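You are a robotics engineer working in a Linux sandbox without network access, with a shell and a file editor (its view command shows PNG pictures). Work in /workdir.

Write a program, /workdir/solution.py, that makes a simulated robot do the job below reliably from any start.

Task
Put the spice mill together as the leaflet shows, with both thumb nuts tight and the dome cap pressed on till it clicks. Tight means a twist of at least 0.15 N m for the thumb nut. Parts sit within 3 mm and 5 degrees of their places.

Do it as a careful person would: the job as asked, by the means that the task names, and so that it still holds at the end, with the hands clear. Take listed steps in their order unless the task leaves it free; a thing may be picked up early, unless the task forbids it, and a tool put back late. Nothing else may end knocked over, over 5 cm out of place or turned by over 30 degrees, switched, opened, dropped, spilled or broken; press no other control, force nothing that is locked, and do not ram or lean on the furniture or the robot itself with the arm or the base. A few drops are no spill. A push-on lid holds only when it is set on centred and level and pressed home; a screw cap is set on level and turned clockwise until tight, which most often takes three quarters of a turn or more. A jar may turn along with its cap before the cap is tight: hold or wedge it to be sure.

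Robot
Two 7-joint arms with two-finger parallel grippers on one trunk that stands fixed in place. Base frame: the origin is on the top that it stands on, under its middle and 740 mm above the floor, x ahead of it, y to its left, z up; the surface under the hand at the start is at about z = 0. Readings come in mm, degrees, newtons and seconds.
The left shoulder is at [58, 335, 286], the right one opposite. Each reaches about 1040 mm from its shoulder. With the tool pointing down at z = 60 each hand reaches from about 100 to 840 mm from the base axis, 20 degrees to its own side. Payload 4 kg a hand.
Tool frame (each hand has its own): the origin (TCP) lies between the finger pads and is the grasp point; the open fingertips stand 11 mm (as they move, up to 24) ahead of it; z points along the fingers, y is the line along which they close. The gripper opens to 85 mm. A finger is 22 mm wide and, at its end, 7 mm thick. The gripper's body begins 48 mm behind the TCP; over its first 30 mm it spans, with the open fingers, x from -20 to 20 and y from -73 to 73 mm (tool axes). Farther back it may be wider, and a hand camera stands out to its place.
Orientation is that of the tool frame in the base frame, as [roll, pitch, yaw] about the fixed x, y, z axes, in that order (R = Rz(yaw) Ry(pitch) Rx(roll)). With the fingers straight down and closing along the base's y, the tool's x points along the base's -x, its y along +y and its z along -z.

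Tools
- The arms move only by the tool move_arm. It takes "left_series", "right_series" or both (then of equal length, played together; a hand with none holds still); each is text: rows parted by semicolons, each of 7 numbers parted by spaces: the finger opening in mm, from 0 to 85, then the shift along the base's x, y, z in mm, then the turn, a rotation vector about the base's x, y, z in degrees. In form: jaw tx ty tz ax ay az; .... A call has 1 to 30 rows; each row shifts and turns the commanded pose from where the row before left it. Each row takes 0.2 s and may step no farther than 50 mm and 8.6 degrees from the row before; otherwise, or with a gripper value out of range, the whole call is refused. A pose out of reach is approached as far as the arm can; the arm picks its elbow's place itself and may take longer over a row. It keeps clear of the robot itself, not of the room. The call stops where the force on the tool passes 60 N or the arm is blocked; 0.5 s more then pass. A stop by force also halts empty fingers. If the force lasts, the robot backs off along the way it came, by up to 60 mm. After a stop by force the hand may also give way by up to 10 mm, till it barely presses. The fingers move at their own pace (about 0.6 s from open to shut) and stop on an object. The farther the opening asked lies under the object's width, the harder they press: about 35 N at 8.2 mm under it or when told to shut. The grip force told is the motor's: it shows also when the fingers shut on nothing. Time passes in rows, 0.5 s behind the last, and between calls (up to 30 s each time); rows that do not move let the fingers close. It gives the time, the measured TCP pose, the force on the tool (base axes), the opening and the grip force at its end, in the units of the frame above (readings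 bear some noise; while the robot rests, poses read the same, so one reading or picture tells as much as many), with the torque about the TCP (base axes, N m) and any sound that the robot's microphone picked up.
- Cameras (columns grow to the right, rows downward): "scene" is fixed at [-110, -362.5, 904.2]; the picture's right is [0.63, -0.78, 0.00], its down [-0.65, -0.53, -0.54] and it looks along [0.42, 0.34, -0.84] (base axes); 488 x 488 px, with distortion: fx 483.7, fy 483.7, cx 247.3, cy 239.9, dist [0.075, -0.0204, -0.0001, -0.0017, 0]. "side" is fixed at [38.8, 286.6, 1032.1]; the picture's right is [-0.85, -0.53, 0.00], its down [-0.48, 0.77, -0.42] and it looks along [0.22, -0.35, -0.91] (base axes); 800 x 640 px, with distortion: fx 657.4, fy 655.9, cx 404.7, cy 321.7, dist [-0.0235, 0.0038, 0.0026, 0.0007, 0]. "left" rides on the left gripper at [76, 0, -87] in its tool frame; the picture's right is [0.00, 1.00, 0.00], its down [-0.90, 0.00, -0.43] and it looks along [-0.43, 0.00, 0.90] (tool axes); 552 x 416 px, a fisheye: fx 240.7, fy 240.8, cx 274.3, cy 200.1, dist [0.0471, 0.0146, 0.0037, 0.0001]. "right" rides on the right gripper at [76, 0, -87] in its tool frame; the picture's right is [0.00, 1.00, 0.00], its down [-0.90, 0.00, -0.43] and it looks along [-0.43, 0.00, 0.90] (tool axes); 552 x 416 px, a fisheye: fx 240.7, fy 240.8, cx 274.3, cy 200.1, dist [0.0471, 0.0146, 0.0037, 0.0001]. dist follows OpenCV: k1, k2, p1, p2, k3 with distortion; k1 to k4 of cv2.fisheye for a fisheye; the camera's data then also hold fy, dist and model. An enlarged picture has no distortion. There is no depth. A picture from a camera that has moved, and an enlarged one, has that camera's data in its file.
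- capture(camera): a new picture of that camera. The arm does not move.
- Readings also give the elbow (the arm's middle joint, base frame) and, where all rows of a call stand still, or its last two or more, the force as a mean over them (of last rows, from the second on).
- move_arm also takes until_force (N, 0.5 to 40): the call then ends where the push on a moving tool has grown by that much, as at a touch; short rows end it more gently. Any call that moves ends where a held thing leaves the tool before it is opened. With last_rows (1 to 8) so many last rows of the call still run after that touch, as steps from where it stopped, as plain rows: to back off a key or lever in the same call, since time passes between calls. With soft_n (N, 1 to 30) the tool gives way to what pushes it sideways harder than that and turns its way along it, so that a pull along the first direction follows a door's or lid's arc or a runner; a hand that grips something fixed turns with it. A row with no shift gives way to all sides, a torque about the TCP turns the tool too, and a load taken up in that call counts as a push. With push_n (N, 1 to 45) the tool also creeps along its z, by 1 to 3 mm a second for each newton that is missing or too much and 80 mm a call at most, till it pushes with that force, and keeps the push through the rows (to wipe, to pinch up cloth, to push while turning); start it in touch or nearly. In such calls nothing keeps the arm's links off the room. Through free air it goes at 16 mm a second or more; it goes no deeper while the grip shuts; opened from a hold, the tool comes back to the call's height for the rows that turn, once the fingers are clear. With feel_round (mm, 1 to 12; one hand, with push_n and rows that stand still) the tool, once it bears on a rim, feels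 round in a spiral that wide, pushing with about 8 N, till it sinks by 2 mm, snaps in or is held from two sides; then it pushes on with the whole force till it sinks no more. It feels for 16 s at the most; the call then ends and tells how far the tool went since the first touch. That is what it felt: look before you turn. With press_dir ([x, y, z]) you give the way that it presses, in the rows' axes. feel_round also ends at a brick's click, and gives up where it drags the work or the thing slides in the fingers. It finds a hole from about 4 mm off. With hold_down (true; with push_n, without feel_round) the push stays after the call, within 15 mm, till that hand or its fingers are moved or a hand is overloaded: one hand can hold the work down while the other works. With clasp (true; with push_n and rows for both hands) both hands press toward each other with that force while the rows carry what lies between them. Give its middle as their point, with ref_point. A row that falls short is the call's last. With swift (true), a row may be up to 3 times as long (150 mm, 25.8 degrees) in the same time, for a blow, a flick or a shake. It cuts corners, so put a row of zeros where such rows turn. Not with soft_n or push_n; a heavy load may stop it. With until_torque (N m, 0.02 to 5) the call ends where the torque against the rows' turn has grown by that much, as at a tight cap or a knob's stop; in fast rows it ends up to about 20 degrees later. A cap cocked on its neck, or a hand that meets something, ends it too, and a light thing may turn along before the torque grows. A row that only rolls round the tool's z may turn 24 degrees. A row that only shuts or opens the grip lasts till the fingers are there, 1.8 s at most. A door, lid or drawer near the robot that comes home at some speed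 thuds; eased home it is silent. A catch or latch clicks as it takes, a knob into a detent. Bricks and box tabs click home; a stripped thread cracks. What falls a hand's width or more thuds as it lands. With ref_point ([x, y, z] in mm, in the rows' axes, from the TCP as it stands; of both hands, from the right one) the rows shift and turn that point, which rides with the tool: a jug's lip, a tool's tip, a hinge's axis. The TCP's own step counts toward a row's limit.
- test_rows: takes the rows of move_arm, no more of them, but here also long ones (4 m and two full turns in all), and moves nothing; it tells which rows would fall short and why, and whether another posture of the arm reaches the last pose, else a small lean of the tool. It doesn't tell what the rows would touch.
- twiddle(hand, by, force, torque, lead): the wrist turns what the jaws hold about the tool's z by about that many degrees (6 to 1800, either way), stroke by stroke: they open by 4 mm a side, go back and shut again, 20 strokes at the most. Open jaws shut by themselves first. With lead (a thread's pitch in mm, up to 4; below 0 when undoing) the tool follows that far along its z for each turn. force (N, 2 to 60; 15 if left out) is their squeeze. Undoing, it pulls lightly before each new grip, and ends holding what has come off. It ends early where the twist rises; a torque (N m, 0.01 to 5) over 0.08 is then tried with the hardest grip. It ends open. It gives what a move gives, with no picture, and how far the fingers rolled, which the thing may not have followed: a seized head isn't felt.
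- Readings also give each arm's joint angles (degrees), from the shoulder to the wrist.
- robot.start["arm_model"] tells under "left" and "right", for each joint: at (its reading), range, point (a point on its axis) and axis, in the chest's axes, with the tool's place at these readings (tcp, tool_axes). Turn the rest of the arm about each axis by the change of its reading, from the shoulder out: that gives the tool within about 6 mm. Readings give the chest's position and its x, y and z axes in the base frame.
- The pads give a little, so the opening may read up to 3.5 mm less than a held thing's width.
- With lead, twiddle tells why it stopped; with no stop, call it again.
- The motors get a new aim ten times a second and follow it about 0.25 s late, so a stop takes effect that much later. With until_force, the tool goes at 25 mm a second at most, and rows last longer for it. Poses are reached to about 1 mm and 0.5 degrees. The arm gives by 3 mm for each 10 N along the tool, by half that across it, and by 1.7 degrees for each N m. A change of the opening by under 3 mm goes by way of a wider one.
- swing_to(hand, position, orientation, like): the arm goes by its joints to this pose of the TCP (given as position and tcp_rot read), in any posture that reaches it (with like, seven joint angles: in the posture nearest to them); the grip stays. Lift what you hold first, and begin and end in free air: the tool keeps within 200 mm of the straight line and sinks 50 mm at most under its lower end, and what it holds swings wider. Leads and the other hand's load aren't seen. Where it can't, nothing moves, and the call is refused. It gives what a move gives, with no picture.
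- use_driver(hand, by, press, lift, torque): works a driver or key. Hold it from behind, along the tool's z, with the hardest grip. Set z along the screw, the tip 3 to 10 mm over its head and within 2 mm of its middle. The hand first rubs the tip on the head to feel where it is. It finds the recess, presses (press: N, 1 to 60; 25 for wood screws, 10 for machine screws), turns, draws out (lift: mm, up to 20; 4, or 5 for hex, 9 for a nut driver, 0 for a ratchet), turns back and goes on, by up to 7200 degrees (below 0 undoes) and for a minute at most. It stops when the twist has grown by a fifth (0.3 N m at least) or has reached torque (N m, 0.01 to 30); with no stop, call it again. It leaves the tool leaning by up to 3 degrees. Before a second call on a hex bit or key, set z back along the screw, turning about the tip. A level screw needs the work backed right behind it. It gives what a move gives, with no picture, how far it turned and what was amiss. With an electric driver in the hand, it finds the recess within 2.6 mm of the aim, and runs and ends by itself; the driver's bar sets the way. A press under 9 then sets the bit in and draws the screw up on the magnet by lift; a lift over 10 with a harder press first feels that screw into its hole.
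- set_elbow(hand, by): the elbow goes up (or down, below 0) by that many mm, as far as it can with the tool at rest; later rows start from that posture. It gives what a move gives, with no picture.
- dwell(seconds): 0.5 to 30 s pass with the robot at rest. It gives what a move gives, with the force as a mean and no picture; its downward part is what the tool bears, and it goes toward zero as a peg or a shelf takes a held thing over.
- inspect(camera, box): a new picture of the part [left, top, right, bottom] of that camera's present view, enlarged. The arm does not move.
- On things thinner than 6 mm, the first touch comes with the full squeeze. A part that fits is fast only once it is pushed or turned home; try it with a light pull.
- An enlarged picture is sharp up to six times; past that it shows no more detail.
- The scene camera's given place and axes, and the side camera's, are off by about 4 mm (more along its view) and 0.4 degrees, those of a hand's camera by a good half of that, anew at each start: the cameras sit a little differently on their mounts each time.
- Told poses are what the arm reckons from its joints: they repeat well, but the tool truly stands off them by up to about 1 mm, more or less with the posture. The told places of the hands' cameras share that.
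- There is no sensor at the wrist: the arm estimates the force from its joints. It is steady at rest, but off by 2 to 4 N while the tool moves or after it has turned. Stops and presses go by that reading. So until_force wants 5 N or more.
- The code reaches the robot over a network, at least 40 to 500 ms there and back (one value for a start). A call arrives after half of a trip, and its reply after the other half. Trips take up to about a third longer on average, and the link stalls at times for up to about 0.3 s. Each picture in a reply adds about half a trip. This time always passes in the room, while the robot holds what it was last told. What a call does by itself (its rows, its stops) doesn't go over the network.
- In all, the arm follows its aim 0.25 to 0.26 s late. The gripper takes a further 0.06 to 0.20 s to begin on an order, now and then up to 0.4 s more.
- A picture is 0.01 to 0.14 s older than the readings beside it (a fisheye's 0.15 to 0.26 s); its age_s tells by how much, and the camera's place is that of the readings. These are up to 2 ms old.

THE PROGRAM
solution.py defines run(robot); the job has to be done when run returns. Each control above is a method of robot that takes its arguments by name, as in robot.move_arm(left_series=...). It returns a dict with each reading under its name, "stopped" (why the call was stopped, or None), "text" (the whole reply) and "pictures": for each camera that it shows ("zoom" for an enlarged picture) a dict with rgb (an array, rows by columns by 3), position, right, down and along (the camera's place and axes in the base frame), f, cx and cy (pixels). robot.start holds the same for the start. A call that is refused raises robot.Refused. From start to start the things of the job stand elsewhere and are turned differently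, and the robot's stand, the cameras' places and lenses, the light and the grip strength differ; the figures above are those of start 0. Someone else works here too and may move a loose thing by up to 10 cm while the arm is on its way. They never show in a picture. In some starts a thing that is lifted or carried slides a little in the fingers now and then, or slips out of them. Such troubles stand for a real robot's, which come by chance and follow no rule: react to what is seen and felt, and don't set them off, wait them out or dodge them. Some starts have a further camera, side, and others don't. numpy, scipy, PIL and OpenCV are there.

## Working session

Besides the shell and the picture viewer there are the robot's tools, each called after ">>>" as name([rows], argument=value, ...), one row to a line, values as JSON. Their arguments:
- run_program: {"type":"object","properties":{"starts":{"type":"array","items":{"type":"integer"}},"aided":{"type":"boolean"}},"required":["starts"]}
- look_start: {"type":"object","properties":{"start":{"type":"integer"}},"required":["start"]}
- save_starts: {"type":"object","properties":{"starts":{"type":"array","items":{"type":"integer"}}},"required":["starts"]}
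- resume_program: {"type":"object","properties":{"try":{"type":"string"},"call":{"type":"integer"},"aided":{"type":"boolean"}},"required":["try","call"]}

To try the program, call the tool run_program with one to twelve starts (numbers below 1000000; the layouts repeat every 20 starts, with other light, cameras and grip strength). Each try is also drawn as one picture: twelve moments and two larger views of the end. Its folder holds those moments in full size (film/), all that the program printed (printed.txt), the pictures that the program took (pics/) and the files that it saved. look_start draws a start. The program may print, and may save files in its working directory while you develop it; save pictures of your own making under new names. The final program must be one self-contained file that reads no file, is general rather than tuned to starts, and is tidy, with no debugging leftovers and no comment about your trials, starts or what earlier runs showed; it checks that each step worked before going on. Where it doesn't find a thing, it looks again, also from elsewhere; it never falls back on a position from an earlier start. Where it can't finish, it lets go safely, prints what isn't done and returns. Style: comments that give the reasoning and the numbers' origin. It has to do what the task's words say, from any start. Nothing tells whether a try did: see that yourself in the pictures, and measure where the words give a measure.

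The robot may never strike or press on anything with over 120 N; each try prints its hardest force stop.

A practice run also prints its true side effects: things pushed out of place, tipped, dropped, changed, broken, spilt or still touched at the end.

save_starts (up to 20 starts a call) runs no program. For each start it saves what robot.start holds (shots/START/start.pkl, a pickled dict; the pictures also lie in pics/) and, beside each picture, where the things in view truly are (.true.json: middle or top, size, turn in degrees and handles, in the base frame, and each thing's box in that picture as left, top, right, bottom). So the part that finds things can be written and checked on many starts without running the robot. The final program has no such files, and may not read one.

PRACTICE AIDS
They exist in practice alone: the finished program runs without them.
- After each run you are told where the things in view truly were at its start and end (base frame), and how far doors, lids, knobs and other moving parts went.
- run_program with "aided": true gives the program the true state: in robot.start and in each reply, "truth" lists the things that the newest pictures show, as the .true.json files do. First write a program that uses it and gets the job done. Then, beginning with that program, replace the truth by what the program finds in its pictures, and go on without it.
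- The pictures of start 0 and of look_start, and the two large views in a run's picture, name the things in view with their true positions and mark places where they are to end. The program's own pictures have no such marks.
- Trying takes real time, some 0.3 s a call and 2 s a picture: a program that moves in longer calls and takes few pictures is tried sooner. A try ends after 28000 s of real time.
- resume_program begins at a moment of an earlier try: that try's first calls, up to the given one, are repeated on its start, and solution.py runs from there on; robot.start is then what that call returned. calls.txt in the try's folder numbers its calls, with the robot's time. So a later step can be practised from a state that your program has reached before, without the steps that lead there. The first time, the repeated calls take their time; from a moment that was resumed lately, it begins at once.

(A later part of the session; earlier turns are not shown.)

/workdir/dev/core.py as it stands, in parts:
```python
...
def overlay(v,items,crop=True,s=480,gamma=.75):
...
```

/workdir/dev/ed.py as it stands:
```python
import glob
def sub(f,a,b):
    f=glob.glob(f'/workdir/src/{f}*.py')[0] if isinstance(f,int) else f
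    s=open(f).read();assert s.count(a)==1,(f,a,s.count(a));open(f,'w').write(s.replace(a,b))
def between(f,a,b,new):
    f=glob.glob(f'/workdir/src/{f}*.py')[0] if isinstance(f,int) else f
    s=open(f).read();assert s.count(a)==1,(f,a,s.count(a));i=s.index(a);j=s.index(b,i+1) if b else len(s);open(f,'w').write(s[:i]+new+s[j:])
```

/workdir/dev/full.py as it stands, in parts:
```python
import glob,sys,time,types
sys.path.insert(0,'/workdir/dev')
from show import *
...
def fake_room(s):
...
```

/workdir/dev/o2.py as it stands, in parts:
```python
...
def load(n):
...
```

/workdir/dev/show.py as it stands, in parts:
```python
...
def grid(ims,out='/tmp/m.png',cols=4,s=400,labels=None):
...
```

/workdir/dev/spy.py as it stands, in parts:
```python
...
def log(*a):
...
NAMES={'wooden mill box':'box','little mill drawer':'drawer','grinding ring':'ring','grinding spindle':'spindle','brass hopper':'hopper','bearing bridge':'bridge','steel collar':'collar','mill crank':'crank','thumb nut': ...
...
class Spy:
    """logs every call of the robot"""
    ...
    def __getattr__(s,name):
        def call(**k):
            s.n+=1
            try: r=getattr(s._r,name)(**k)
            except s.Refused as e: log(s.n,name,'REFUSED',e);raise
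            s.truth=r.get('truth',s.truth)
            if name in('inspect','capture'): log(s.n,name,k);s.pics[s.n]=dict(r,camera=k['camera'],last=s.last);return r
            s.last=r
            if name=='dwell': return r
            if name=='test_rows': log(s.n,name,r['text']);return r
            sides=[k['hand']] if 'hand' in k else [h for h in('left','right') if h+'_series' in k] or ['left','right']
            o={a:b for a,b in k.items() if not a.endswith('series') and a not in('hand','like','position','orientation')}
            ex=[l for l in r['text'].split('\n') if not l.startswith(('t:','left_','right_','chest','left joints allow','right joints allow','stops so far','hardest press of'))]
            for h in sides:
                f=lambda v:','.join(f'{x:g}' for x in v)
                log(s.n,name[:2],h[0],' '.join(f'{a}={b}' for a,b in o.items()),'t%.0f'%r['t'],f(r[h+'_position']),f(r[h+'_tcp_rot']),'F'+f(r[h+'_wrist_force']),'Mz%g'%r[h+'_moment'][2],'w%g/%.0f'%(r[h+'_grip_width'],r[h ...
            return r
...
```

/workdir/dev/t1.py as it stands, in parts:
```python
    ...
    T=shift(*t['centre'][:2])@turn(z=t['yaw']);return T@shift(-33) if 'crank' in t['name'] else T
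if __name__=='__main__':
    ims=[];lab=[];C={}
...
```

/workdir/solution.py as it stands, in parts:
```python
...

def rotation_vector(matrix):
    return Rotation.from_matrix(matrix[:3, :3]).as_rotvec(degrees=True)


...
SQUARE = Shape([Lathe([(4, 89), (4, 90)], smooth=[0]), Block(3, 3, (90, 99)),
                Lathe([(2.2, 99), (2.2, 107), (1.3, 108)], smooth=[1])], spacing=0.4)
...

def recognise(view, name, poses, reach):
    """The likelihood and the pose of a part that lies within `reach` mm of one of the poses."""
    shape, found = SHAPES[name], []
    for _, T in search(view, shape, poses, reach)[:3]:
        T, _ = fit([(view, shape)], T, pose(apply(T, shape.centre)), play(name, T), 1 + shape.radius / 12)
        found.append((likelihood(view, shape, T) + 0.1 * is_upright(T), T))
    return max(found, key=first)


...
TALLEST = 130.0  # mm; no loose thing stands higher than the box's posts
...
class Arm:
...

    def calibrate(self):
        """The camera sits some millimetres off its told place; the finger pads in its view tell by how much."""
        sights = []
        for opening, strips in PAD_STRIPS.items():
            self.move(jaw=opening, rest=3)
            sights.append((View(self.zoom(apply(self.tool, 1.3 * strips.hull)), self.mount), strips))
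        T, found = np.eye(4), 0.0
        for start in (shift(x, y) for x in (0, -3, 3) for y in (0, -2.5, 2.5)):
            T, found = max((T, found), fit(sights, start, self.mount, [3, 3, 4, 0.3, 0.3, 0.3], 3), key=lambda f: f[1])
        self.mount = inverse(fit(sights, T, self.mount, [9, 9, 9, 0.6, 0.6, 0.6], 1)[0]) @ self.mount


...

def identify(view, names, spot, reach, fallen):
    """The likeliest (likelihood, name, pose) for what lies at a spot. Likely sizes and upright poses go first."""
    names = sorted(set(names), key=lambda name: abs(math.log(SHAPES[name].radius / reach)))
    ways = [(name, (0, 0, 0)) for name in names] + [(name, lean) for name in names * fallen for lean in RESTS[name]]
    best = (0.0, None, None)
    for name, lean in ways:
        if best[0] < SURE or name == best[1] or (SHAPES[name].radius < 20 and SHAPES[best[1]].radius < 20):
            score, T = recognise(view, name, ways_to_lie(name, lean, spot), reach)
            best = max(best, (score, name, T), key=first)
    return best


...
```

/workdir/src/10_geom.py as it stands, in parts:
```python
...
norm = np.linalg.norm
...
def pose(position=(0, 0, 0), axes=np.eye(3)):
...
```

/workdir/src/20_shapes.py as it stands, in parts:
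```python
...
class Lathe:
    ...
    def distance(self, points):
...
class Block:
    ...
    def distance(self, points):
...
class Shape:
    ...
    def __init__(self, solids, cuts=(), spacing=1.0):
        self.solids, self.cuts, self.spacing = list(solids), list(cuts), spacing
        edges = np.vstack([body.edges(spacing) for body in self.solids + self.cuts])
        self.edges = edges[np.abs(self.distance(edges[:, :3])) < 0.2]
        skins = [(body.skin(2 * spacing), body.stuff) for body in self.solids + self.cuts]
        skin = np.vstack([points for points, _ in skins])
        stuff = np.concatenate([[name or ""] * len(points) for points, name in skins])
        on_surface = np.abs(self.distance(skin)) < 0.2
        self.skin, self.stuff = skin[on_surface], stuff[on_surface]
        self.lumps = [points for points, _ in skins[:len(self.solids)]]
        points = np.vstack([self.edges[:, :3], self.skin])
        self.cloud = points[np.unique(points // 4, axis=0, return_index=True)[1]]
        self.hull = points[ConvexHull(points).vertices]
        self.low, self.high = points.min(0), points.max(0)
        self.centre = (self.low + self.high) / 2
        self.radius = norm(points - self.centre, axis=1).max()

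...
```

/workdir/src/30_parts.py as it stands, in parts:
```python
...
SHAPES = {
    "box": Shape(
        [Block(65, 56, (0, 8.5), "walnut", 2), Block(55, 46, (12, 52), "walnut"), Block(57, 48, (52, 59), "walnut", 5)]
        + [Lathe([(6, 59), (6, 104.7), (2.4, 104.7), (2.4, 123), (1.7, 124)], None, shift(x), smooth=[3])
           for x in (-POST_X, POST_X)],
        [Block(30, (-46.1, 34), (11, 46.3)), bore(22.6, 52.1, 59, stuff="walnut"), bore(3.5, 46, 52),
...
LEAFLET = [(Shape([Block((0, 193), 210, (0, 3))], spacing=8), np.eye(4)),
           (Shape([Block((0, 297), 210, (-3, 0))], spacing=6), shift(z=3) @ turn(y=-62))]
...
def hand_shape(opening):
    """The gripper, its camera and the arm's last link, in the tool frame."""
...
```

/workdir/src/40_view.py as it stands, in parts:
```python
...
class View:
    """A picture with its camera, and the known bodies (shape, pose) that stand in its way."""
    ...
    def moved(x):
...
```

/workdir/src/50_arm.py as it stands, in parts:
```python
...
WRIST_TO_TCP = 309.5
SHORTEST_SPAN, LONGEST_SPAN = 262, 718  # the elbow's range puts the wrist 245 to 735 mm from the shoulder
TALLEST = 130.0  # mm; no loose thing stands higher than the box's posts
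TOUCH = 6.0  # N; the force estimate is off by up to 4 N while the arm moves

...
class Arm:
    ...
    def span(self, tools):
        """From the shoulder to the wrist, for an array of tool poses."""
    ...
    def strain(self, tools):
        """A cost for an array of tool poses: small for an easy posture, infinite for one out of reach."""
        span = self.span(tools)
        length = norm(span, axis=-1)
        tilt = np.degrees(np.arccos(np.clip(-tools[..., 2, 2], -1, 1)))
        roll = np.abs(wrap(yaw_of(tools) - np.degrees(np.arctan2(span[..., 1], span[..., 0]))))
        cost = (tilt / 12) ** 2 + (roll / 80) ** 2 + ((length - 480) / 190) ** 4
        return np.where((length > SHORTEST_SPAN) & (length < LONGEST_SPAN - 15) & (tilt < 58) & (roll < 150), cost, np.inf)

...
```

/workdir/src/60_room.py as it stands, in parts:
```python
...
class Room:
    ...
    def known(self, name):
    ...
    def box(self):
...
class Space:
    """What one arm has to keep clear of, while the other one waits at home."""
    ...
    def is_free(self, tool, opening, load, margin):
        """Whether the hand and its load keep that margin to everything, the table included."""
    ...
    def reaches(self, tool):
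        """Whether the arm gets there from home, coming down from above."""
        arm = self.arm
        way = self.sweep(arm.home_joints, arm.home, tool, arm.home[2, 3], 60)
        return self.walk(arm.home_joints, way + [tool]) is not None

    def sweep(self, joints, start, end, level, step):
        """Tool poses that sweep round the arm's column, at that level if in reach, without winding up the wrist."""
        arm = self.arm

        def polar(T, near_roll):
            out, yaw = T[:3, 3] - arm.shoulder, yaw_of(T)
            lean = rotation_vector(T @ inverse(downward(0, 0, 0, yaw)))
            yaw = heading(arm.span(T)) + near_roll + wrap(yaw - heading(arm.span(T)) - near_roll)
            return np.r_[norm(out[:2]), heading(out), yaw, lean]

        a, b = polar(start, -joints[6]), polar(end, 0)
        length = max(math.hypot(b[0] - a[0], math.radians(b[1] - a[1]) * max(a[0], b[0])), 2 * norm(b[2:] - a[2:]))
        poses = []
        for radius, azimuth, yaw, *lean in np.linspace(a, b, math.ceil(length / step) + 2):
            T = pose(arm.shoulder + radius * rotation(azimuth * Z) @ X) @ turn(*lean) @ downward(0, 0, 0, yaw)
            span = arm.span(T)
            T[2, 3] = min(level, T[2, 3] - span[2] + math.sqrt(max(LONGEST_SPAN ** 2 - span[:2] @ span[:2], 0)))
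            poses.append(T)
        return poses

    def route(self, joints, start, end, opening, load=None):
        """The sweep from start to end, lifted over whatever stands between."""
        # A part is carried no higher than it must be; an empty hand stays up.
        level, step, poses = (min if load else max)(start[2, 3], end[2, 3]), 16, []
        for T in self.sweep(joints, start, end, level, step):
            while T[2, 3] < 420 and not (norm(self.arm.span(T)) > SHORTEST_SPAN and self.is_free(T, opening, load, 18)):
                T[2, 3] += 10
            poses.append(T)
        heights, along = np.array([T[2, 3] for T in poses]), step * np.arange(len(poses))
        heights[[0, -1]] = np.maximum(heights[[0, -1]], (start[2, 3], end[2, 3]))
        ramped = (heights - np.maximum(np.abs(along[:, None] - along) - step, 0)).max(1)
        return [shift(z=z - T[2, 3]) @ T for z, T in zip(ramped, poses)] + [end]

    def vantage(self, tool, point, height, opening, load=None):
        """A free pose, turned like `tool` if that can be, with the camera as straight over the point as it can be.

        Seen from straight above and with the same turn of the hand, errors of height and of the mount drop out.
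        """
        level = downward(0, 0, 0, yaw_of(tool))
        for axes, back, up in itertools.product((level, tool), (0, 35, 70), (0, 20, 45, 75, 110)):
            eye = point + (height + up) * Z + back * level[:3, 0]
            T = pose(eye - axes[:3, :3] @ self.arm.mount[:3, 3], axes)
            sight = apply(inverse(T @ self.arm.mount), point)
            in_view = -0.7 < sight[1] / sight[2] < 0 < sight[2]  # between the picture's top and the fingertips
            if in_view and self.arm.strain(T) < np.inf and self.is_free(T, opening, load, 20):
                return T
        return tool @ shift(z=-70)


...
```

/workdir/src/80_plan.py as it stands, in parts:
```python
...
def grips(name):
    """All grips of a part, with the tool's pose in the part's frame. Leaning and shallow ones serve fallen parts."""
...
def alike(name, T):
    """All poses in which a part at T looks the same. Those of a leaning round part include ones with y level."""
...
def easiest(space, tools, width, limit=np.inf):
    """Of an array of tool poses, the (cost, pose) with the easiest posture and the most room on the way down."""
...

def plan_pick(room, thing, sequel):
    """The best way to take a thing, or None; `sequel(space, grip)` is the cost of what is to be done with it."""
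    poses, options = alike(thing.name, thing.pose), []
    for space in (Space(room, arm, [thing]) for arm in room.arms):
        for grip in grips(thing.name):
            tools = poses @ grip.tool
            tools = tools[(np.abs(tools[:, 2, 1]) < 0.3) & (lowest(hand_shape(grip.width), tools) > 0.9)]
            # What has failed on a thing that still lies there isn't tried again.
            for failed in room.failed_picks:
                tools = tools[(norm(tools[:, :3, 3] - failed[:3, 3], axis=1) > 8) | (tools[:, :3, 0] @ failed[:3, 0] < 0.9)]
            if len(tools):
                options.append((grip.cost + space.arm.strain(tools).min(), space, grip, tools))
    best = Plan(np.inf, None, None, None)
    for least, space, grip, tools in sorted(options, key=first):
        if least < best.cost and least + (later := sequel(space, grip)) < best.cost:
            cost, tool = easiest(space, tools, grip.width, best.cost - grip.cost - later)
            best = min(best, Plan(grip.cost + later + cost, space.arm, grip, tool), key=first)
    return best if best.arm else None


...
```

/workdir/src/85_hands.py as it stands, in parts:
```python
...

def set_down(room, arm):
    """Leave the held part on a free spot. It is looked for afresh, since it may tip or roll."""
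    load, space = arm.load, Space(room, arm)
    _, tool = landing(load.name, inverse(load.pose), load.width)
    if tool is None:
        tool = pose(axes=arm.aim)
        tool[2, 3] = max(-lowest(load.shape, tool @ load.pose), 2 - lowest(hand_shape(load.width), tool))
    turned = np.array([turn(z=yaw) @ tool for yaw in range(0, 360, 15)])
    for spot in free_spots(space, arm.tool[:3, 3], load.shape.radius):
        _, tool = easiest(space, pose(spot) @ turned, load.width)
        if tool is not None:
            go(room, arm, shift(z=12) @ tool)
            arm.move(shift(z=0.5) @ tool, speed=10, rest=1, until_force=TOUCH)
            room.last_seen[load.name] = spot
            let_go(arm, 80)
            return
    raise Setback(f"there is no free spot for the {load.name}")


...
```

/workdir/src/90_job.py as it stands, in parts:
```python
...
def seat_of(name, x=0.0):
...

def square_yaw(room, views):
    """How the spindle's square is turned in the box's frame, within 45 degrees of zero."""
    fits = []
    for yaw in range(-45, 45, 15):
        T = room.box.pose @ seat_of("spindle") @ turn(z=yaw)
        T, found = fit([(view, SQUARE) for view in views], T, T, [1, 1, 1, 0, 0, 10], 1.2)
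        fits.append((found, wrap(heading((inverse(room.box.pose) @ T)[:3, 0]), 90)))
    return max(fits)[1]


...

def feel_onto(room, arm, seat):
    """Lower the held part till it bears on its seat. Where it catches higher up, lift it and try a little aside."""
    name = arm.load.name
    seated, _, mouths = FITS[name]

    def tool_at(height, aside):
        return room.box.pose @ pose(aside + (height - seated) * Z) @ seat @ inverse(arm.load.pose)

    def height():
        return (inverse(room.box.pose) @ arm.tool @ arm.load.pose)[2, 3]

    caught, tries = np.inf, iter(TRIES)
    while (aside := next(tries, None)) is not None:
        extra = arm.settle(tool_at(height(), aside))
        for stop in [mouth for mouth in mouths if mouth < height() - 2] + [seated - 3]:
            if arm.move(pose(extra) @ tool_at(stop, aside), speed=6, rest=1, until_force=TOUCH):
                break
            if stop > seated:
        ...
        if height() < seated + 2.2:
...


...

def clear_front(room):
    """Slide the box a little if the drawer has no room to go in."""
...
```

```bash
cd /workdir/dev && python - <<'E'
from ed import *
sub(20,'on_surface = np.abs(self.distance(skin)) < 0.2','on_surface = np.abs(self.distance(skin)) < 0.05')
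E
cat > /tmp/a.py <<'E'
import sys;sys.path.insert(0,'/workdir/dev')
from full import *
for n,s in SHAPES.items(): print(n,len(s.skin),len(s.cloud),len(s.hull),end='; ')
print()
for s,name in[(0,'hopper'),(0,'drawer'),(2,'nut'),(10,'bridge')]:
  room=fake_room(s);th=room.known(name);print(name,th.middle)
  for arm in room.arms:
    sp=Space(room,arm,[th])
    for g in grips(name):
        if g.for_fitting:
            tools=alike(name,th.pose)@g.tool;c=arm.strain(tools);k=c.argmin()
            seats=DRAWER_READY[None] if name=='drawer' else alike(name,seat_of(name))
            t2=room.box.pose@seats@g.tool
            print(arm.side,c.min(),norm(arm.span(tools[k])),sp.reaches(tools[k]),easiest(sp,tools,g.width)[0],'put',norm(arm.span(t2[0])),easiest(sp,t2,g.width)[0])
a=room.arms[0];print(a.joint_points,a.shoulder,a.home_joints)
E
python /tmp/a.py
```

```text
box 6854 5671 84; drawer 2137 1754 81; ring 1240 442 842; spindle 1477 228 279; hopper 1855 1048 548; bridge 1168 424 124; nut 904 102 585; collar 1540 176 654; crank 1600 398 311; cap 976 104 647; holder 1216 700 102; 
hopper [237.  269.   22.5]
left inf 202.1900276275527 False inf put 350.3857829351362 0.22722453477763896
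right 0.38094941566614254 629.2646163275471 False inf put 475.1040526906379 0.0488656644113393
drawer [ 218. -286.   18.]
left 3.0077254160180416 653.4780506524858 False inf put 442.18319123193334 inf
left 1.226734157318777 653.4780506524858 False inf put 442.18319123193334 0.10946421726538764
right inf 198.58751171111032 False inf put 351.6869934951069 0.44367112719734425
right inf 198.58751171111032 False inf put 351.6869934951069 3.321613512023898
nut [  97. -235.    7.]
left 0.05137549279890221 568.4991405256961 False inf put 494.6519411230916 0.0005825366693405565
right inf 114.34820026777399 False inf put 317.52435443103025 0.5405790923034416
bridge [171.  301.    4.5]
left inf 124.81082878758905 False inf put 461.522144234031 0.21126691844956236
left inf 124.81082878758905 False inf put 461.522144234031 0.21126691844956236
right 1.2785208396333294 642.3982470264414 False inf put 458.312878302997 0.6090723907730735
right 1.2785208396333299 642.3982470264414 False inf put 458.312878302997 0.6090723907730732
[[ 59.97 330.12 157.6 ]
 [ 60.87 335.42 285.9 ]
 [147.97 326.36 477.4 ]
 [230.08 305.99 670.1 ]
 [373.73 169.65 604.9 ]
 [448.56 102.68 571.1 ]
 [448.46 102.58 403.6 ]] [ 59.97 330.12 285.9 ] [-0.14  8.45  0.06 93.05 -0.01 78.5   0.23]
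```

```bash
cd /workdir/dev && python - <<'E'
from ed import *
sub(60,'way = self.sweep(arm.home_joints, arm.home, tool, arm.home[2, 3], 60)','way = self.sweep(arm.home_joints, arm.home, tool, max(tool[2, 3] + 20, CRUISE), 60)')
sub(60,'''        # A part is carried no higher than it must be; an empty hand stays up.
        level, step, poses = (min if load else max)(start[2, 3], end[2, 3]), 16, []''','''        # A part is carried no higher than it must be; an empty hand stays above all that may have been moved.
        level, step, poses = max(min(start[2, 3], end[2, 3]), 0 if load else CRUISE), 16, []''')
sub(60,'''            span = arm.span(T)
            T[2, 3] = min(level, T[2, 3] - span[2] + math.sqrt(max(LONGEST_SPAN ** 2 - span[:2] @ span[:2], 0)))
''','''            span = arm.span(T)
            low, high = T[2, 3] - span[2] + np.sqrt(np.maximum(np.square(SPANS) - span[:2] @ span[:2], 0))
            T[2, 3] = min(max(level, low) if norm(span[:2]) < SPANS[0] else level, high)
''')
sub(60,'not (norm(self.arm.span(T)) > SHORTEST_SPAN and self.is_free(T, opening, load, 18))','not self.is_free(T, opening, load, 18)')
sub(50,'SHORTEST_SPAN, LONGEST_SPAN = 262, 718','SPANS = (262, 718)')
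sub(50,'(length > SHORTEST_SPAN) & (length < LONGEST_SPAN - 15)','(length > SPANS[0]) & (length < SPANS[1] - 15)')
sub(50,'TOUCH = 6.0','CRUISE = TALLEST + 35  # the TCP\'s height for an empty hand on its way\nTOUCH = 6.0')
sub(60,'if in_view and self.arm.strain(T) < np.inf and self.is_free(T, opening, load, 20):','if in_view and self.arm.strain(T) < np.inf and self.is_free(T, opening, load, 20) and self.reaches(T):')
E
python p1.py $(seq 0 19)
```

```text
0 dra l1 rin r3 spi l1 hop r2 bri STAGE ('l', 10, 10) nut l0 nut l0 col l1 cra l2 cap l2 3s
1 BOX 15mm 8deg 1 dra STAGE ('r', 2, 10) rin l3 spi r1 hop l2 bri l5 nut l0 nut l4 col l1 cra l2 cap l1 3s
2 dra l2 rin l3 spi l0 hop STAGE ('r', 2, 10) bri l4 nut STAGE ('l', 3, 10) nut l0 col l1 cra r4 cap STAGE ('l', 4, 10) 3s
3 dra r3 rin STAGE ('l', 4, 10) spi r0 hop STAGE ('r', 2, 10) bri l6 nut l1 nut l1 col r1 cra l3 cap r1 2s
4 BOX 30mm 16deg 0 dra l2 rin l3 spi r46 hop r2 bri l5 nut r0 nut l1 col l1 cra l3 cap STAGE ('r', 11, 20) 11s
5 dra r1 rin r3 spi l1 hop STAGE ('r', 2, 10) bri l6 nut r1 nut l0 col r1 cra r3 cap l2 1s
6 BOX 15mm -8deg 0 dra r2 rin STAGE ('r', 3, 10) spi l0 hop l2 bri l8 nut r0 nut l0 col l1 cra r2 cap r2 2s
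7 dra l2 rin STAGE ('r', 1, 10) spi r0 hop r2 bri l5 nut r0 nut l0 col r1 cra l3 cap l2 2s
8 dra STAGE ('r', 4, 10) rin r3 spi l0 hop r2 bri l5 nut r0 nut l0 col l1 cra r3 cap r3 1s
9 BOX 45mm -24deg 0 dra l0 rin r2 spi r0 hop r3 bri l6 nut l1 nut r0 col l1 cra l3 cap l2 1s
10 BOX 0mm -8deg 0 dra l3 rin l3 spi l0 hop r2 bri STAGE ('r', 5, 0) nut l0 nut l0 col l1 cra l4 cap l1 2s
11 dra l1 rin STAGE ('r', 6, 10) spi l0 hop STAGE ('l', 2, 10) bri l5 nut r0 nut r0 col r1 cra l5 cap l1 2s
12 dra l2 rin STAGE ('r', 2, 10) spi r0 hop l2 bri r5 nut STAGE ('l', 1, 10) nut r0 col l1 cra STAGE ('l', 2, 0) cap STAGE ('r', 5, 0) 2s
13 dra l1 rin l3 spi r0 hop STAGE ('r', 2, 10) bri l5 nut l0 nut STAGE ('l', 7, 10) col l1 cra r2 cap l2 2s
14 dra l1 rin l3 spi r0 hop r3 bri l5 nut l0 nut l0 col l1 cra r3 cap l1 1s
15 dra r0 rin l4 spi l0 hop l2 bri r5 nut l1 nut STAGE ('l', 2, 10) col l1 cra l4 cap l3 1s
16 BOX 15mm -8deg 0 dra r2 rin r3 spi l0 hop STAGE ('l', 2, 10) bri STAGE ('r', 5, 10) nut r1 nut l0 col l1 cra l2 cap r4 1s
17 dra l1 rin r2 spi r0 hop r2 bri r7 nut STAGE ('r', 2, 10) nut l0 col l1 cra r4 cap r2 1s
18 dra l2 rin r4 spi l0 hop r2 bri l5 nut l0 nut l0 col l3 cra r2 cap l1 1s
19 BOX 15mm -48deg 0 dra l1 rin r3 spi l0 hop r2 bri STAGE ('l', 9, 10) nut r0 nut l1 col l1 cra r2 cap l2 3s
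```

```bash
cd /workdir && df -h . | tail -1; du -sh runs; cat > dev/tail.py <<'E'


# ---- development harness
import sys;sys.path.insert(0,'/workdir/dev')
import harness
run=harness.wrap(globals())
E
cat > dev/harness.py <<'E'
from spy import *
import traceback,sys
def wrap(G):
    real=G['run'];S={};REC=[]
    norm=np.linalg.norm
    def shape_name(sh):
        for n,s in G['SHAPES'].items():
            if s is sh: return n
        for n in('SQUARE','TRUNK','COLUMN'):
            if G.get(n) is sh: return n
        for k,(s,_) in enumerate(G['LEAFLET']):
            if s is sh: return ('LEAFLET',k)
        if len(sh.solids)>10: return ('hand',int(round(2*(sh.solids[5].mid[1]-sh.solids[5].half[1]))))
    def true_of(name,p):
        tr=[x for x in (S['robot'].truth or []) if NAMES.get(x['name'])==name]
        if not tr: return ''
        t=min(tr,key=lambda x:norm(x['centre']-p));return f"err{np.round(p-t['centre'],1)} yaw{t['yaw']:.0f} tilt{t['tilt']}"
    V=G['View'];init=V.__init__
    def vinit(s,picture,*a,**k):
        init(s,picture,*a,**k);s.n=S['robot'].n;s.k=len(S['robot'].pics)-1
    V.__init__=vinit
    def vrec(v): return dict(n=v.n,k=v.k,lens={a:b for a,b in v.lens.items() if a!='rgb'},camera=v.camera,tone=v.table_tone,screens=[(shape_name(s),T) for s,T in v.screens])
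    def patch(name,after=None,before=None):
        if name not in G: return
        f=G[name]
        def g(*a,**k):
            if before: before(*a,**k)
            t=time.process_time();r=f(*a,**k)
            if after: after(r,time.process_time()-t,sys._getframe(1).f_code.co_name,*a,**k)
            return r
        G[name]=g
    def a_fit(r,dt,who,sights,T,frame,spread,reach):
        if who in('recognise','calibrate'): return
        sh=sights[0][1];n=shape_name(sh);D=G['inverse'](frame)@r[0]@G['inverse'](T)@frame
        log('  FIT',who,n,len(sights),'%.2f'%r[1],D[:3,3],np.round(G['rotation_vector'](D),1),true_of(n,G['apply'](r[0],sh.centre)))
        REC.append(dict(f='fit',who=who,name=n,views=[vrec(v) for v,_ in sights],T=T,frame=frame,spread=list(spread),reach=reach,r=r,truth=S['robot'].truth))
    def a_rec(r,dt,who,view,name,poses,reach,*a,**k):
        if who=='identify': return
        log('  REC',who,name,'%.2f'%r[0],(r[1]-poses[0])[:3,3],true_of(name,G['apply'](r[1],G['SHAPES'][name].centre)))
        REC.append(dict(f='rec',who=who,name=name,views=[vrec(view)],poses=poses,reach=reach,r=(r[1],r[0]),truth=S['robot'].truth))
    def a_id(r,dt,who,view,names,spot,reach,*a):
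        log('  ID',spot[:2],reach,*a,round(r[0],2),r[1],r[1] and round(G['tilt_of'](r[2])),'%.1fs'%dt,r[1] and true_of(r[1],G['apply'](r[2],G['SHAPES'][r[1]].centre)))
        REC.append(dict(f='id',who=who,name=r[1],names=names,views=[vrec(view)],spot=spot,reach=reach,r=(r[2],r[0]),truth=S['robot'].truth))
    patch('fit',a_fit);patch('recognise',a_rec);patch('identify',a_id)
    patch('plan_pick',lambda r,dt,who,room,th,*a:log('  PLAN',th.name,th.middle,r and (r.arm.side,round(r.cost,1),'tilt',round(180-G['tilt_of'](r.tool)),'grip',r.grip.cost),'%.1fs'%dt))
    patch('square_yaw',lambda r,*a:log('  SQUARE',r))
    for n in('set_down','recover','survey','feel_onto','clear_front'):
        patch(n,before=lambda *a,n=n,**k:log('>',n,*[x for x in a if isinstance(x,(str,float))]))
    for k,(w,f,*args) in enumerate(G['STEPS']):
        def g(*a,f=f,w=w):
            log('STEP',w,'call',S['robot'].n,'cpu %.0f'%time.process_time());return f(*a)
        G['STEPS'][k]=(w,g,*args)
    def pr(*a): log('PRINT',*a);print(*a)
    G['print']=pr
    def run(robot):
        S['robot']=Spy(robot)
        try: real(S['robot'])
        except Exception: log('CRASH',traceback.format_exc())
        log('END cpu %.0f'%time.process_time())
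        pickle.dump(REC,open('R.pkl','wb'))
    return run
E
python - <<'E'
import sys;sys.path.insert(0,'/workdir/dev')
from ed import *
sub('/workdir/dev/spy.py',"s.pics[s.n]=dict(r,camera=k['camera'],last=s.last);return r","s.pics[s.n]=None;return r")
E
cat > mk.sh <<'E'
#!/bin/sh
cd /workdir; if [ "$1" = final ]; then cat src/*.py > solution.py; else cat src/*.py dev/tail.py > solution.py; fi; python -c "import solution"
E
chmod +x mk.sh; ./mk.sh; python -m pyflakes solution.py 2>&1 | head
```

```text
/dev/vda        252G  2.1G   80G   3% /
567M	runs
python3.13: No module named pyflakes
```

>>> run_program(starts=[18], aided=true)

```text
start 18: the program ran to its end; ended at 260 s after 151 calls; force stops 0; side effects: none; picture: runs/014_start18/film.png
truly, at the start (base frame, mm): wooden mill box middle [377.0, 104.0, 62.0], turned -90.0 degrees; little mill drawer middle [145.0, -178.0, 18.0], turned -108.0 degrees; grinding ring middle [288.0, 302.0, 10.0], turned 0.0 degrees; grinding spindle middle [384.0, 208.0, 54.0], turned -108.0 degrees; brass hopper middle [252.0, 221.0, 22.0], turned -117.0 degrees; bearing bridge middle [523.0, 443.0, 5.0], turned -28.0 degrees; steel collar middle [477.0, 110.0, 11.0], turned -148.0 degrees; mill crank middle [170.0, -2.0, 19.0], turned -165.0 degrees; thumb nut middle [127.0, -64.0, 7.0], turned -172.0 degrees; thumb nut middle [338.0, -213.0, 7.0], turned -101.0 degrees; dome cap middle [457.0, 1.0, 9.0], turned 125.0 degrees; leaflet middle [616.0, 109.0, 133.0], turned -88.0 degrees; spindle holder middle [390.0, 300.0, 8.0], turned -90.0 degrees
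truly, at the end (base frame, mm): wooden mill box middle [377.0, 104.0, 62.0], turned -90.0 degrees; little mill drawer middle [145.0, -178.0, 18.0], turned -108.0 degrees; grinding ring middle [288.0, 302.0, 10.0], turned 0.0 degrees; grinding spindle middle [384.0, 208.0, 54.0], turned -108.0 degrees; brass hopper middle [252.0, 221.0, 22.0], turned -117.0 degrees; bearing bridge middle [523.0, 443.0, 5.0], turned -28.0 degrees; steel collar middle [477.0, 110.0, 11.0], turned -148.0 degrees; mill crank middle [170.0, -2.0, 19.0], turned -165.0 degrees; thumb nut middle [127.0, -64.0, 7.0], turned -172.0 degrees; thumb nut middle [338.0, -213.0, 7.0], turned -101.0 degrees; dome cap middle [457.0, 1.0, 9.0], turned 125.0 degrees; spindle holder middle [390.0, 300.0, 8.0], turned -90.0 degrees; leaflet middle [616.0, 109.0, 133.0], turned -88.0 degrees
```

```bash
cd /workdir/runs; for d in 014_*; do echo == $d; grep -v '^[0-9]' $d/log.txt | cut -c1-160; done
```

```text
== 014_start18
> survey
  ID [378.75 112.5 ] 82.5 False 1.01 box 0 0.5s err[0.1 0.9 0. ] yaw-90 tilt0
  ID [460.    2.5] 20.0 False 0.64 cap 0 1.7s err[ 1.   1.1 -0.4] yaw125 tilt0
  ID [160.    -3.75] 60.0 False 0.91 crank 0 1.3s err[1.4 0.6 0.1] yaw-165 tilt0
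  ID [483.75 113.75] 18.75 False 0.61 collar 0 1.5s err[0.8 1.2 0.1] yaw-148 tilt0
  ID [ 338.75 -216.25] 26.25 False 0.83 nut 0 0.7s err[1.9 0.7 0.1] yaw-101 tilt0
  ID [123.75 -66.25] 23.75 False 0.71 nut 0 0.6s err[1.8 0.1 0.1] yaw-172 tilt0
  ID [383.75 211.25] 18.75 False 0.68 spindle 0 1.3s err[-0.3  0.4 -0. ] yaw-108 tilt0
  ID [110.   77.5] 22.5 False 0.33 spindle 0 1.3s err[-297.4 -150.8    0. ] yaw-108 tilt0
  ID [100. -45.] 35.0 False 0.33 bridge 0 1.2s err[-392.5 -454.3   -0.4] yaw-28 tilt0
  ID [241.25 235.  ] 50.0 False 0.85 hopper 0 1.1s err[-0.3 -0.1  0.6] yaw-117 tilt0
  ID [456.25   1.25] 21.25 True 0.81 cap 0 1.1s err[ 0.3  0.6 -0.4] yaw125 tilt0
  ID [473.75 116.25] 18.75 False 0.59 collar 0 1.3s err[0.2 0.7 0.1] yaw-148 tilt0
  ID [471.25 111.25] 18.75 True 0.59 collar 0 3.6s err[-0.1 -0.4  0.1] yaw-148 tilt0
  ID [375.   211.25] 18.75 False 0.77 spindle 0 0.9s err[-0.5 -0.9 -0. ] yaw-108 tilt0
  ID [390. 300.] 42.5 True 0.88 holder 0 0.2s err[-0.3 -0.2  0. ] yaw-90 tilt0
  ID [251.25 288.75] 66.25 False 0.69 ring 0 1.0s err[-0.3 -0.5  0.1] yaw0 tilt0
  ID [241.25 276.25] 56.25 False 0.3 drawer 0 0.8s err[109.2 398.5  -0. ] yaw-108 tilt0
  ID [251.25 173.75] 23.75 False 0.1 collar 0 0.6s err[-229.9   48.8    0.1] yaw-148 tilt0
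  ID [237.5  166.25] 25.0 False 0.24 drawer 0 0.8s err[102.9 342.3   0. ] yaw-108 tilt0
  ID [193.75 171.25] 26.25 False 0.24 drawer 0 0.8s err[ 50.  322.8  -0. ] yaw-108 tilt0
  ID [158.75 250.  ] 16.25 False 0.24 drawer 0 0.8s err[ 13.6 442.4  -0. ] yaw-108 tilt0
  ID [146.25 235.  ] 16.25 False 0.24 drawer 0 0.8s err[  8.4 424.5   0. ] yaw-108 tilt0
  ID [161.25 201.25] 16.25 False 0.24 drawer 0 0.8s err[ 32.2 364.   -0. ] yaw-108 tilt0
  ID [ 70. 175.] 90.0 False 0.24 drawer 0 0.9s err[-148.   339.4    0. ] yaw-108 tilt0
  ID [ 80. 160.] 17.5 False 0.24 drawer 0 0.8s err[-81.9 329.4  -0. ] yaw-108 tilt0
  ID [ 55. 135.] 20.0 False 0.24 drawer 0 0.8s err[-90.3 294.7   0. ] yaw-108 tilt0
  ID [  5.   156.25] 72.5 False 0.24 drawer 0 1.0s err[-207.9  317.1    0. ] yaw-108 tilt0
  ID [ 13.75 118.75] 18.75 False 0.25 drawer 0 0.8s err[-152.9  313.6    0. ] yaw-108 tilt0
  ID [108.75  78.75] 28.75 False 0.24 drawer 0 0.8s err[-51.7 252.2   0. ] yaw-108 tilt0
  ID [-52.5  -58.75] 20.0 False 0.24 drawer 0 0.7s err[-189.   117.3    0. ] yaw-108 tilt0
  ID [-52.5   61.25] 26.25 False 0.3 bridge 0 0.8s err[-548.8 -407.4   -0.4] yaw-28 tilt0
  ID [ -10.  -107.5] 17.5 False 0.25 drawer 0 0.8s err[-170.3   92.8    0. ] yaw-108 tilt0
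  ID [ 152.5 -170. ] 70.0 False 0.73 drawer 0 0.5s err[-0.4  0.4 -0. ] yaw-108 tilt0
  ID [-128.75 -123.75] 171.25 False 0.22 bridge 0 0.4s err[-686.9 -396.3   -0.4] yaw-28 tilt0
CRASH Traceback (most recent call last):
  File "/workdir/dev/harness.py", line 57, in run
    try: real(S['robot'])
         ~~~~^^^^^^^^^^^^
  File "solution.py", line 1659, in run
    get_ready(room)
    ~~~~~~~~~^^^^^^
  File "solution.py", line 1642, in get_ready
    survey(room)
    ~~~~~~^^^^^^
  File "/workdir/dev/harness.py", line 28, in g
    t=time.process_time();r=f(*a,**k)
                            ~^^^^^^^^
  File "solution.py", line 1099, in survey
    if nearer := hover_over(room, spot, 220):
                 ~~~~~~~~~~^^^^^^^^^^^^^^^^^
  File "solution.py", line 969, in hover_over
    go(room, arm, T, jaw=None if arm.load else OPEN)
    ~~^^^^^^^^^^^^^^^^^^^^^^^^^^^^^^^^^^^^^^^^^^^^^^
  File "solution.py", line 943, in go
    arm.move(*poses[:-2:2], poses[-2], jaw=jaw)
    ~~~~~~~~^^^^^^^^^^^^^^^^^^^^^^^^^^^^^^^^^^^
  File "solution.py", line 741, in move
    raise Setback(f"the {self.side} arm didn't get there: {stopped or 'out of reach'}")
<run_path>.Setback: the right arm didn't get there: out of reach

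END cpu 39
```

```bash
cd /workdir/runs/014_start18; grep -E '^[0-9]+ (mo|sw|cap)' log.txt | tail -42 | cut -c1-260; ls pics | grep -E 'left|right' | grep png | tr '\n' ' '
```

```text
106 sw r  t167 430.3,-329.3,329.9 -179.8,0,0 F3.6,-0.6,-7 Mz-0.2 w85.1/0  | q -1,8,0,93,0,78,0
107 mo l  t174 1.7,111.5,330.2 -179.8,-0.1,-98.5 F2.4,-3.5,0.2 Mz-0.12 w85.1/0  | q 48,-16,-41,111,-10,81,12
108 mo l  t177 -80.8,277.2,220.2 -179.9,0.1,-149.7 F-0.1,-2.6,-0.5 Mz0.06 w85.1/0  | q 80,-31,-44,136,-22,69,39
109 mo l  t178 -80.9,276.9,220.2 -180,0.1,-149.7 F0.1,-2.3,-0.7 Mz0.02 w85.1/0  | q 80,-31,-44,136,-22,69,38
110 capture {'camera': 'left'}
111 mo l  t181 -133.1,280.9,220.4 180,0.3,-179.7 F1.8,0.7,-1.1 Mz0.04 w85.1/0  | q 84,-21,-58,130,-20,63,48
112 mo l  t182 -132.8,281.1,220.2 -180,0.2,179.8 F1.4,0.6,-0.8 Mz0.2 w85.1/0  | q 85,-21,-58,130,-20,63,49
113 capture {'camera': 'left'}
114 mo l  t189 213.3,227.8,220 179.9,-0.1,-38.7 F2.9,-5.6,0.5 Mz-0.14 w85.1/0  | q 19,-11,-11,133,-3,58,10
115 mo l  t195 22.4,496.3,220.2 179.7,0,107.4 F2.5,-1.9,-0.1 Mz-0.11 w85.1/0  | q -45,-22,41,136,16,61,-31
116 mo l  t199 -102.9,355.9,220 179.8,-0.1,-179.5 F0.3,2.1,-0.4 Mz0.06 w85.1/0  | q -87,-35,48,137,27,70,-60
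117 mo l  t200 -102.9,356.1,219.9 180,-0.2,-179.6 F0.2,1.4,-0.7 Mz0.08 w85.1/0  | q -87,-34,48,137,27,70,-60
118 capture {'camera': 'left'}
119 mo l  t207 212.2,373.1,219.4 -180,-0.1,17.2 F1.4,-3.9,1 Mz-0.14 w85.1/0  | q -7,-16,7,137,2,59,-5
120 mo l  t212 69.9,176.1,219.7 -179.8,-0.3,-89.6 F2.8,-3,-0.4 Mz0.08 w85.1/0  | q 38,-20,-32,136,-12,61,27
121 mo l  t213 70.3,176.1,219.7 -180,-0.3,-89.4 F2.4,-3.1,-0.2 Mz-0.01 w85.1/0  | q 38,-20,-32,136,-12,61,27
122 capture {'camera': 'left'}
124 mo l  t216 112.5,-10.4,219.6 179.8,0.1,-89.3 F1.7,-2.5,-0.3 Mz-0.07 w85.1/0  | q 44,16,-45,110,13,59,-6
125 mo l  t218 112.4,-10,219.9 179.9,-0.1,-89.4 F1.9,-2.8,0 Mz0.04 w85.1/0  | q 44,16,-45,111,13,59,-6
126 capture {'camera': 'left'}
129 mo l  t222 42.3,-36.5,219.3 -180,0.2,-59.3 F2.8,-3.7,-0.5 Mz-0.02 w85.1/0  | q 62,18,-39,107,13,60,-47
130 mo l  t223 42.6,-36.3,219.4 179.9,0.1,-59.4 F2.2,-3.7,0 Mz0.01 w85.1/0  | q 62,18,-39,107,13,60,-47
131 capture {'camera': 'left'}
132 mo l  t225 13.7,-71.1,219.8 180,0.2,-89.6 F2.6,-2.2,0 Mz-0.04 w85.1/0  | q 64,25,-45,100,19,63,-26
133 mo l  t226 13.8,-71,219.9 179.9,0.2,-89.5 F2.6,-2.4,-0.5 Mz-0.06 w85.1/0  | q 64,25,-45,100,19,63,-26
134 capture {'camera': 'left'}
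136 mo l  t229 -104.8,-118.2,219.9 180,0.3,-119.4 F1.6,-2.1,-1.2 Mz-0.04 w85.1/0  | q 81,36,-49,86,28,71,-14
137 mo l  t230 -105,-118.3,220 -180,0.1,-119.3 F1.7,-2.8,-1 Mz-0.18 w85.1/0  | q 81,36,-49,86,28,71,-14
138 capture {'camera': 'left'}
139 mo l  t232 -108.9,-168.2,219.7 -180,0.2,-119.3 F1,-1,0.9 Mz0.03 w85.1/0  | q 84,41,-46,76,29,76,-11
140 mo l  t233 -108.8,-168,219.9 -180,0.1,-119.3 F1.1,-1,0.4 Mz0.05 w85.1/0  | q 84,41,-46,76,29,76,-11
141 capture {'camera': 'left'}
142 mo l  t240 426.9,158.9,220.2 179.6,-0.2,-27 F2.2,-5.2,0.2 Mz-0.21 w85.1/0  | q 6,20,-25,101,9,61,-7
143 mo l  t243 429.9,331,330.7 -179.8,0,0.6 F3,-5.5,0 Mz0.05 w85.1/0  | q -12,9,-14,93,2,79,-3
144 sw l  t245 429,330.2,329.6 -179.8,0.1,0.1 F3.6,-4.6,0.2 Mz0.12 w85.1/0  | q -2,8,-3,93,1,79,-1
145 mo r  t250 57.6,-229.5,290.4 -179.9,0,90.3 F2.5,-0.8,-4.4 Mz-0.24 w85.1/0  | q 42,-34,-18,129,-10,84,34
146 mo r  t252 57.9,-229.1,290.5 -179.8,0.2,90.1 F2.8,-0.9,-4.3 Mz-0.23 w85.1/0  | q 42,-34,-18,129,-10,84,34
147 capture {'camera': 'right'}
148 mo r  t255 -122.6,-224.1,220 179.9,-0.1,150.3 F1.8,-0.3,-2.3 Mz-0.03 w85.1/0  | q 60,-24,-63,129,-24,64,41
149 mo r  t256 -122.3,-224,219.9 -179.9,-0.1,150.2 F1.2,-0.5,-3 Mz-0.15 w85.1/0  | q 60,-24,-62,129,-24,64,41
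150 capture {'camera': 'right'}
151 mo r  t259 -69.7,-109.8,397.6 -179.9,0.2,118.5 F2.3,-2,-0.9 Mz-0.18 w85.1/0 right hand out of reach, approached as far as the arm can: row 12 (row 12: the arm would meet the robot's body; short by 6.0 mm and 1.0 degrees) | q 43,-16,-54,96,-13,94,21
000_left.png 000_right.png 018_left.png 020_right.png 025_right.png 041_right.png 048_left.png 054_left.png 063_left.png 071_left.png 077_left.png 084_left.png 089_left.png 093_left.png 097_left.png 104_right.png 107_right.png 111_right.png 114_right.png 117_right.png 121_right.png 124_right.png 133_left.png 136_left.png 143_left.png 148_left.png 152_left.png 158_left.png 161_left.png 165_left.png 168_left.png 175_right.png 179_right.png 
```

```bash
cd /workdir/dev; cat > rec.py <<'E'
from full import *
import os,re,json
def pics_of(run):
    return [f for f in sorted(glob.glob(f'/workdir/runs/{run}/pics/*.png'),key=lambda f:int(os.path.basename(f).split('_')[0])) if not os.path.basename(f).startswith('000')]
def shape_of(n):
    if isinstance(n,tuple): return LEAFLET[n[1]][0] if n[0]=='LEAFLET' else hand_shape(n[1])
    return SHAPES[n] if n in SHAPES else globals()[n]
def records(run):
    R=pickle.load(open(f'/workdir/runs/{run}/R.pkl','rb'));P=pics_of(run)
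    for r in R:
        r['run']=run
        for v in r['views']: v['file']=P[v['k']] if v['k']<len(P) else None
    return R
def view_of(v):
    return View(dict(v['lens'],rgb=cv2.imread(v['file'])[:,:,::-1]),v['camera'],[(shape_of(n),T) for n,T in v['screens'] if n],v['tone'])
if __name__=='__main__':
    run=sys.argv[1];R=records(run);ims=[];lab=[]
    calls=[int(l.split()[0]) for l in open(f'/workdir/runs/{run}/log.txt') if re.match(r'\d+ (inspect|capture)',l)];P=pics_of(run)
    for a in sys.argv[2:]:
        n=int(a.rstrip('fr'));rs=[r for r in R if r['views'][0]['n']==n and r['name']]
        if rs and a[-1]!='r':
            r=max(rs,key=lambda r:(len(r['views']),r['r'][1]));ims.append(overlay(view_of(r['views'][0]),[(shape_of(r['name']),r['r'][0])],crop=a[-1]!='f'));lab.append(f"{n} {r['who']} {r['name']} {r['r'][1]:.2f}")
        else: ims.append(cv2.imread(P[calls.index(n)])[:,:,::-1]);lab.append(n)
    grid(ims,s=480,labels=lab,cols=min(4,len(ims)) if len(ims)!=6 else 3)
E
python rec.py 014_start18 $(grep capture ../runs/014_start18/log.txt | cut -d' ' -f1 | sed -n 3,10p)
```

```text
(no output)
```

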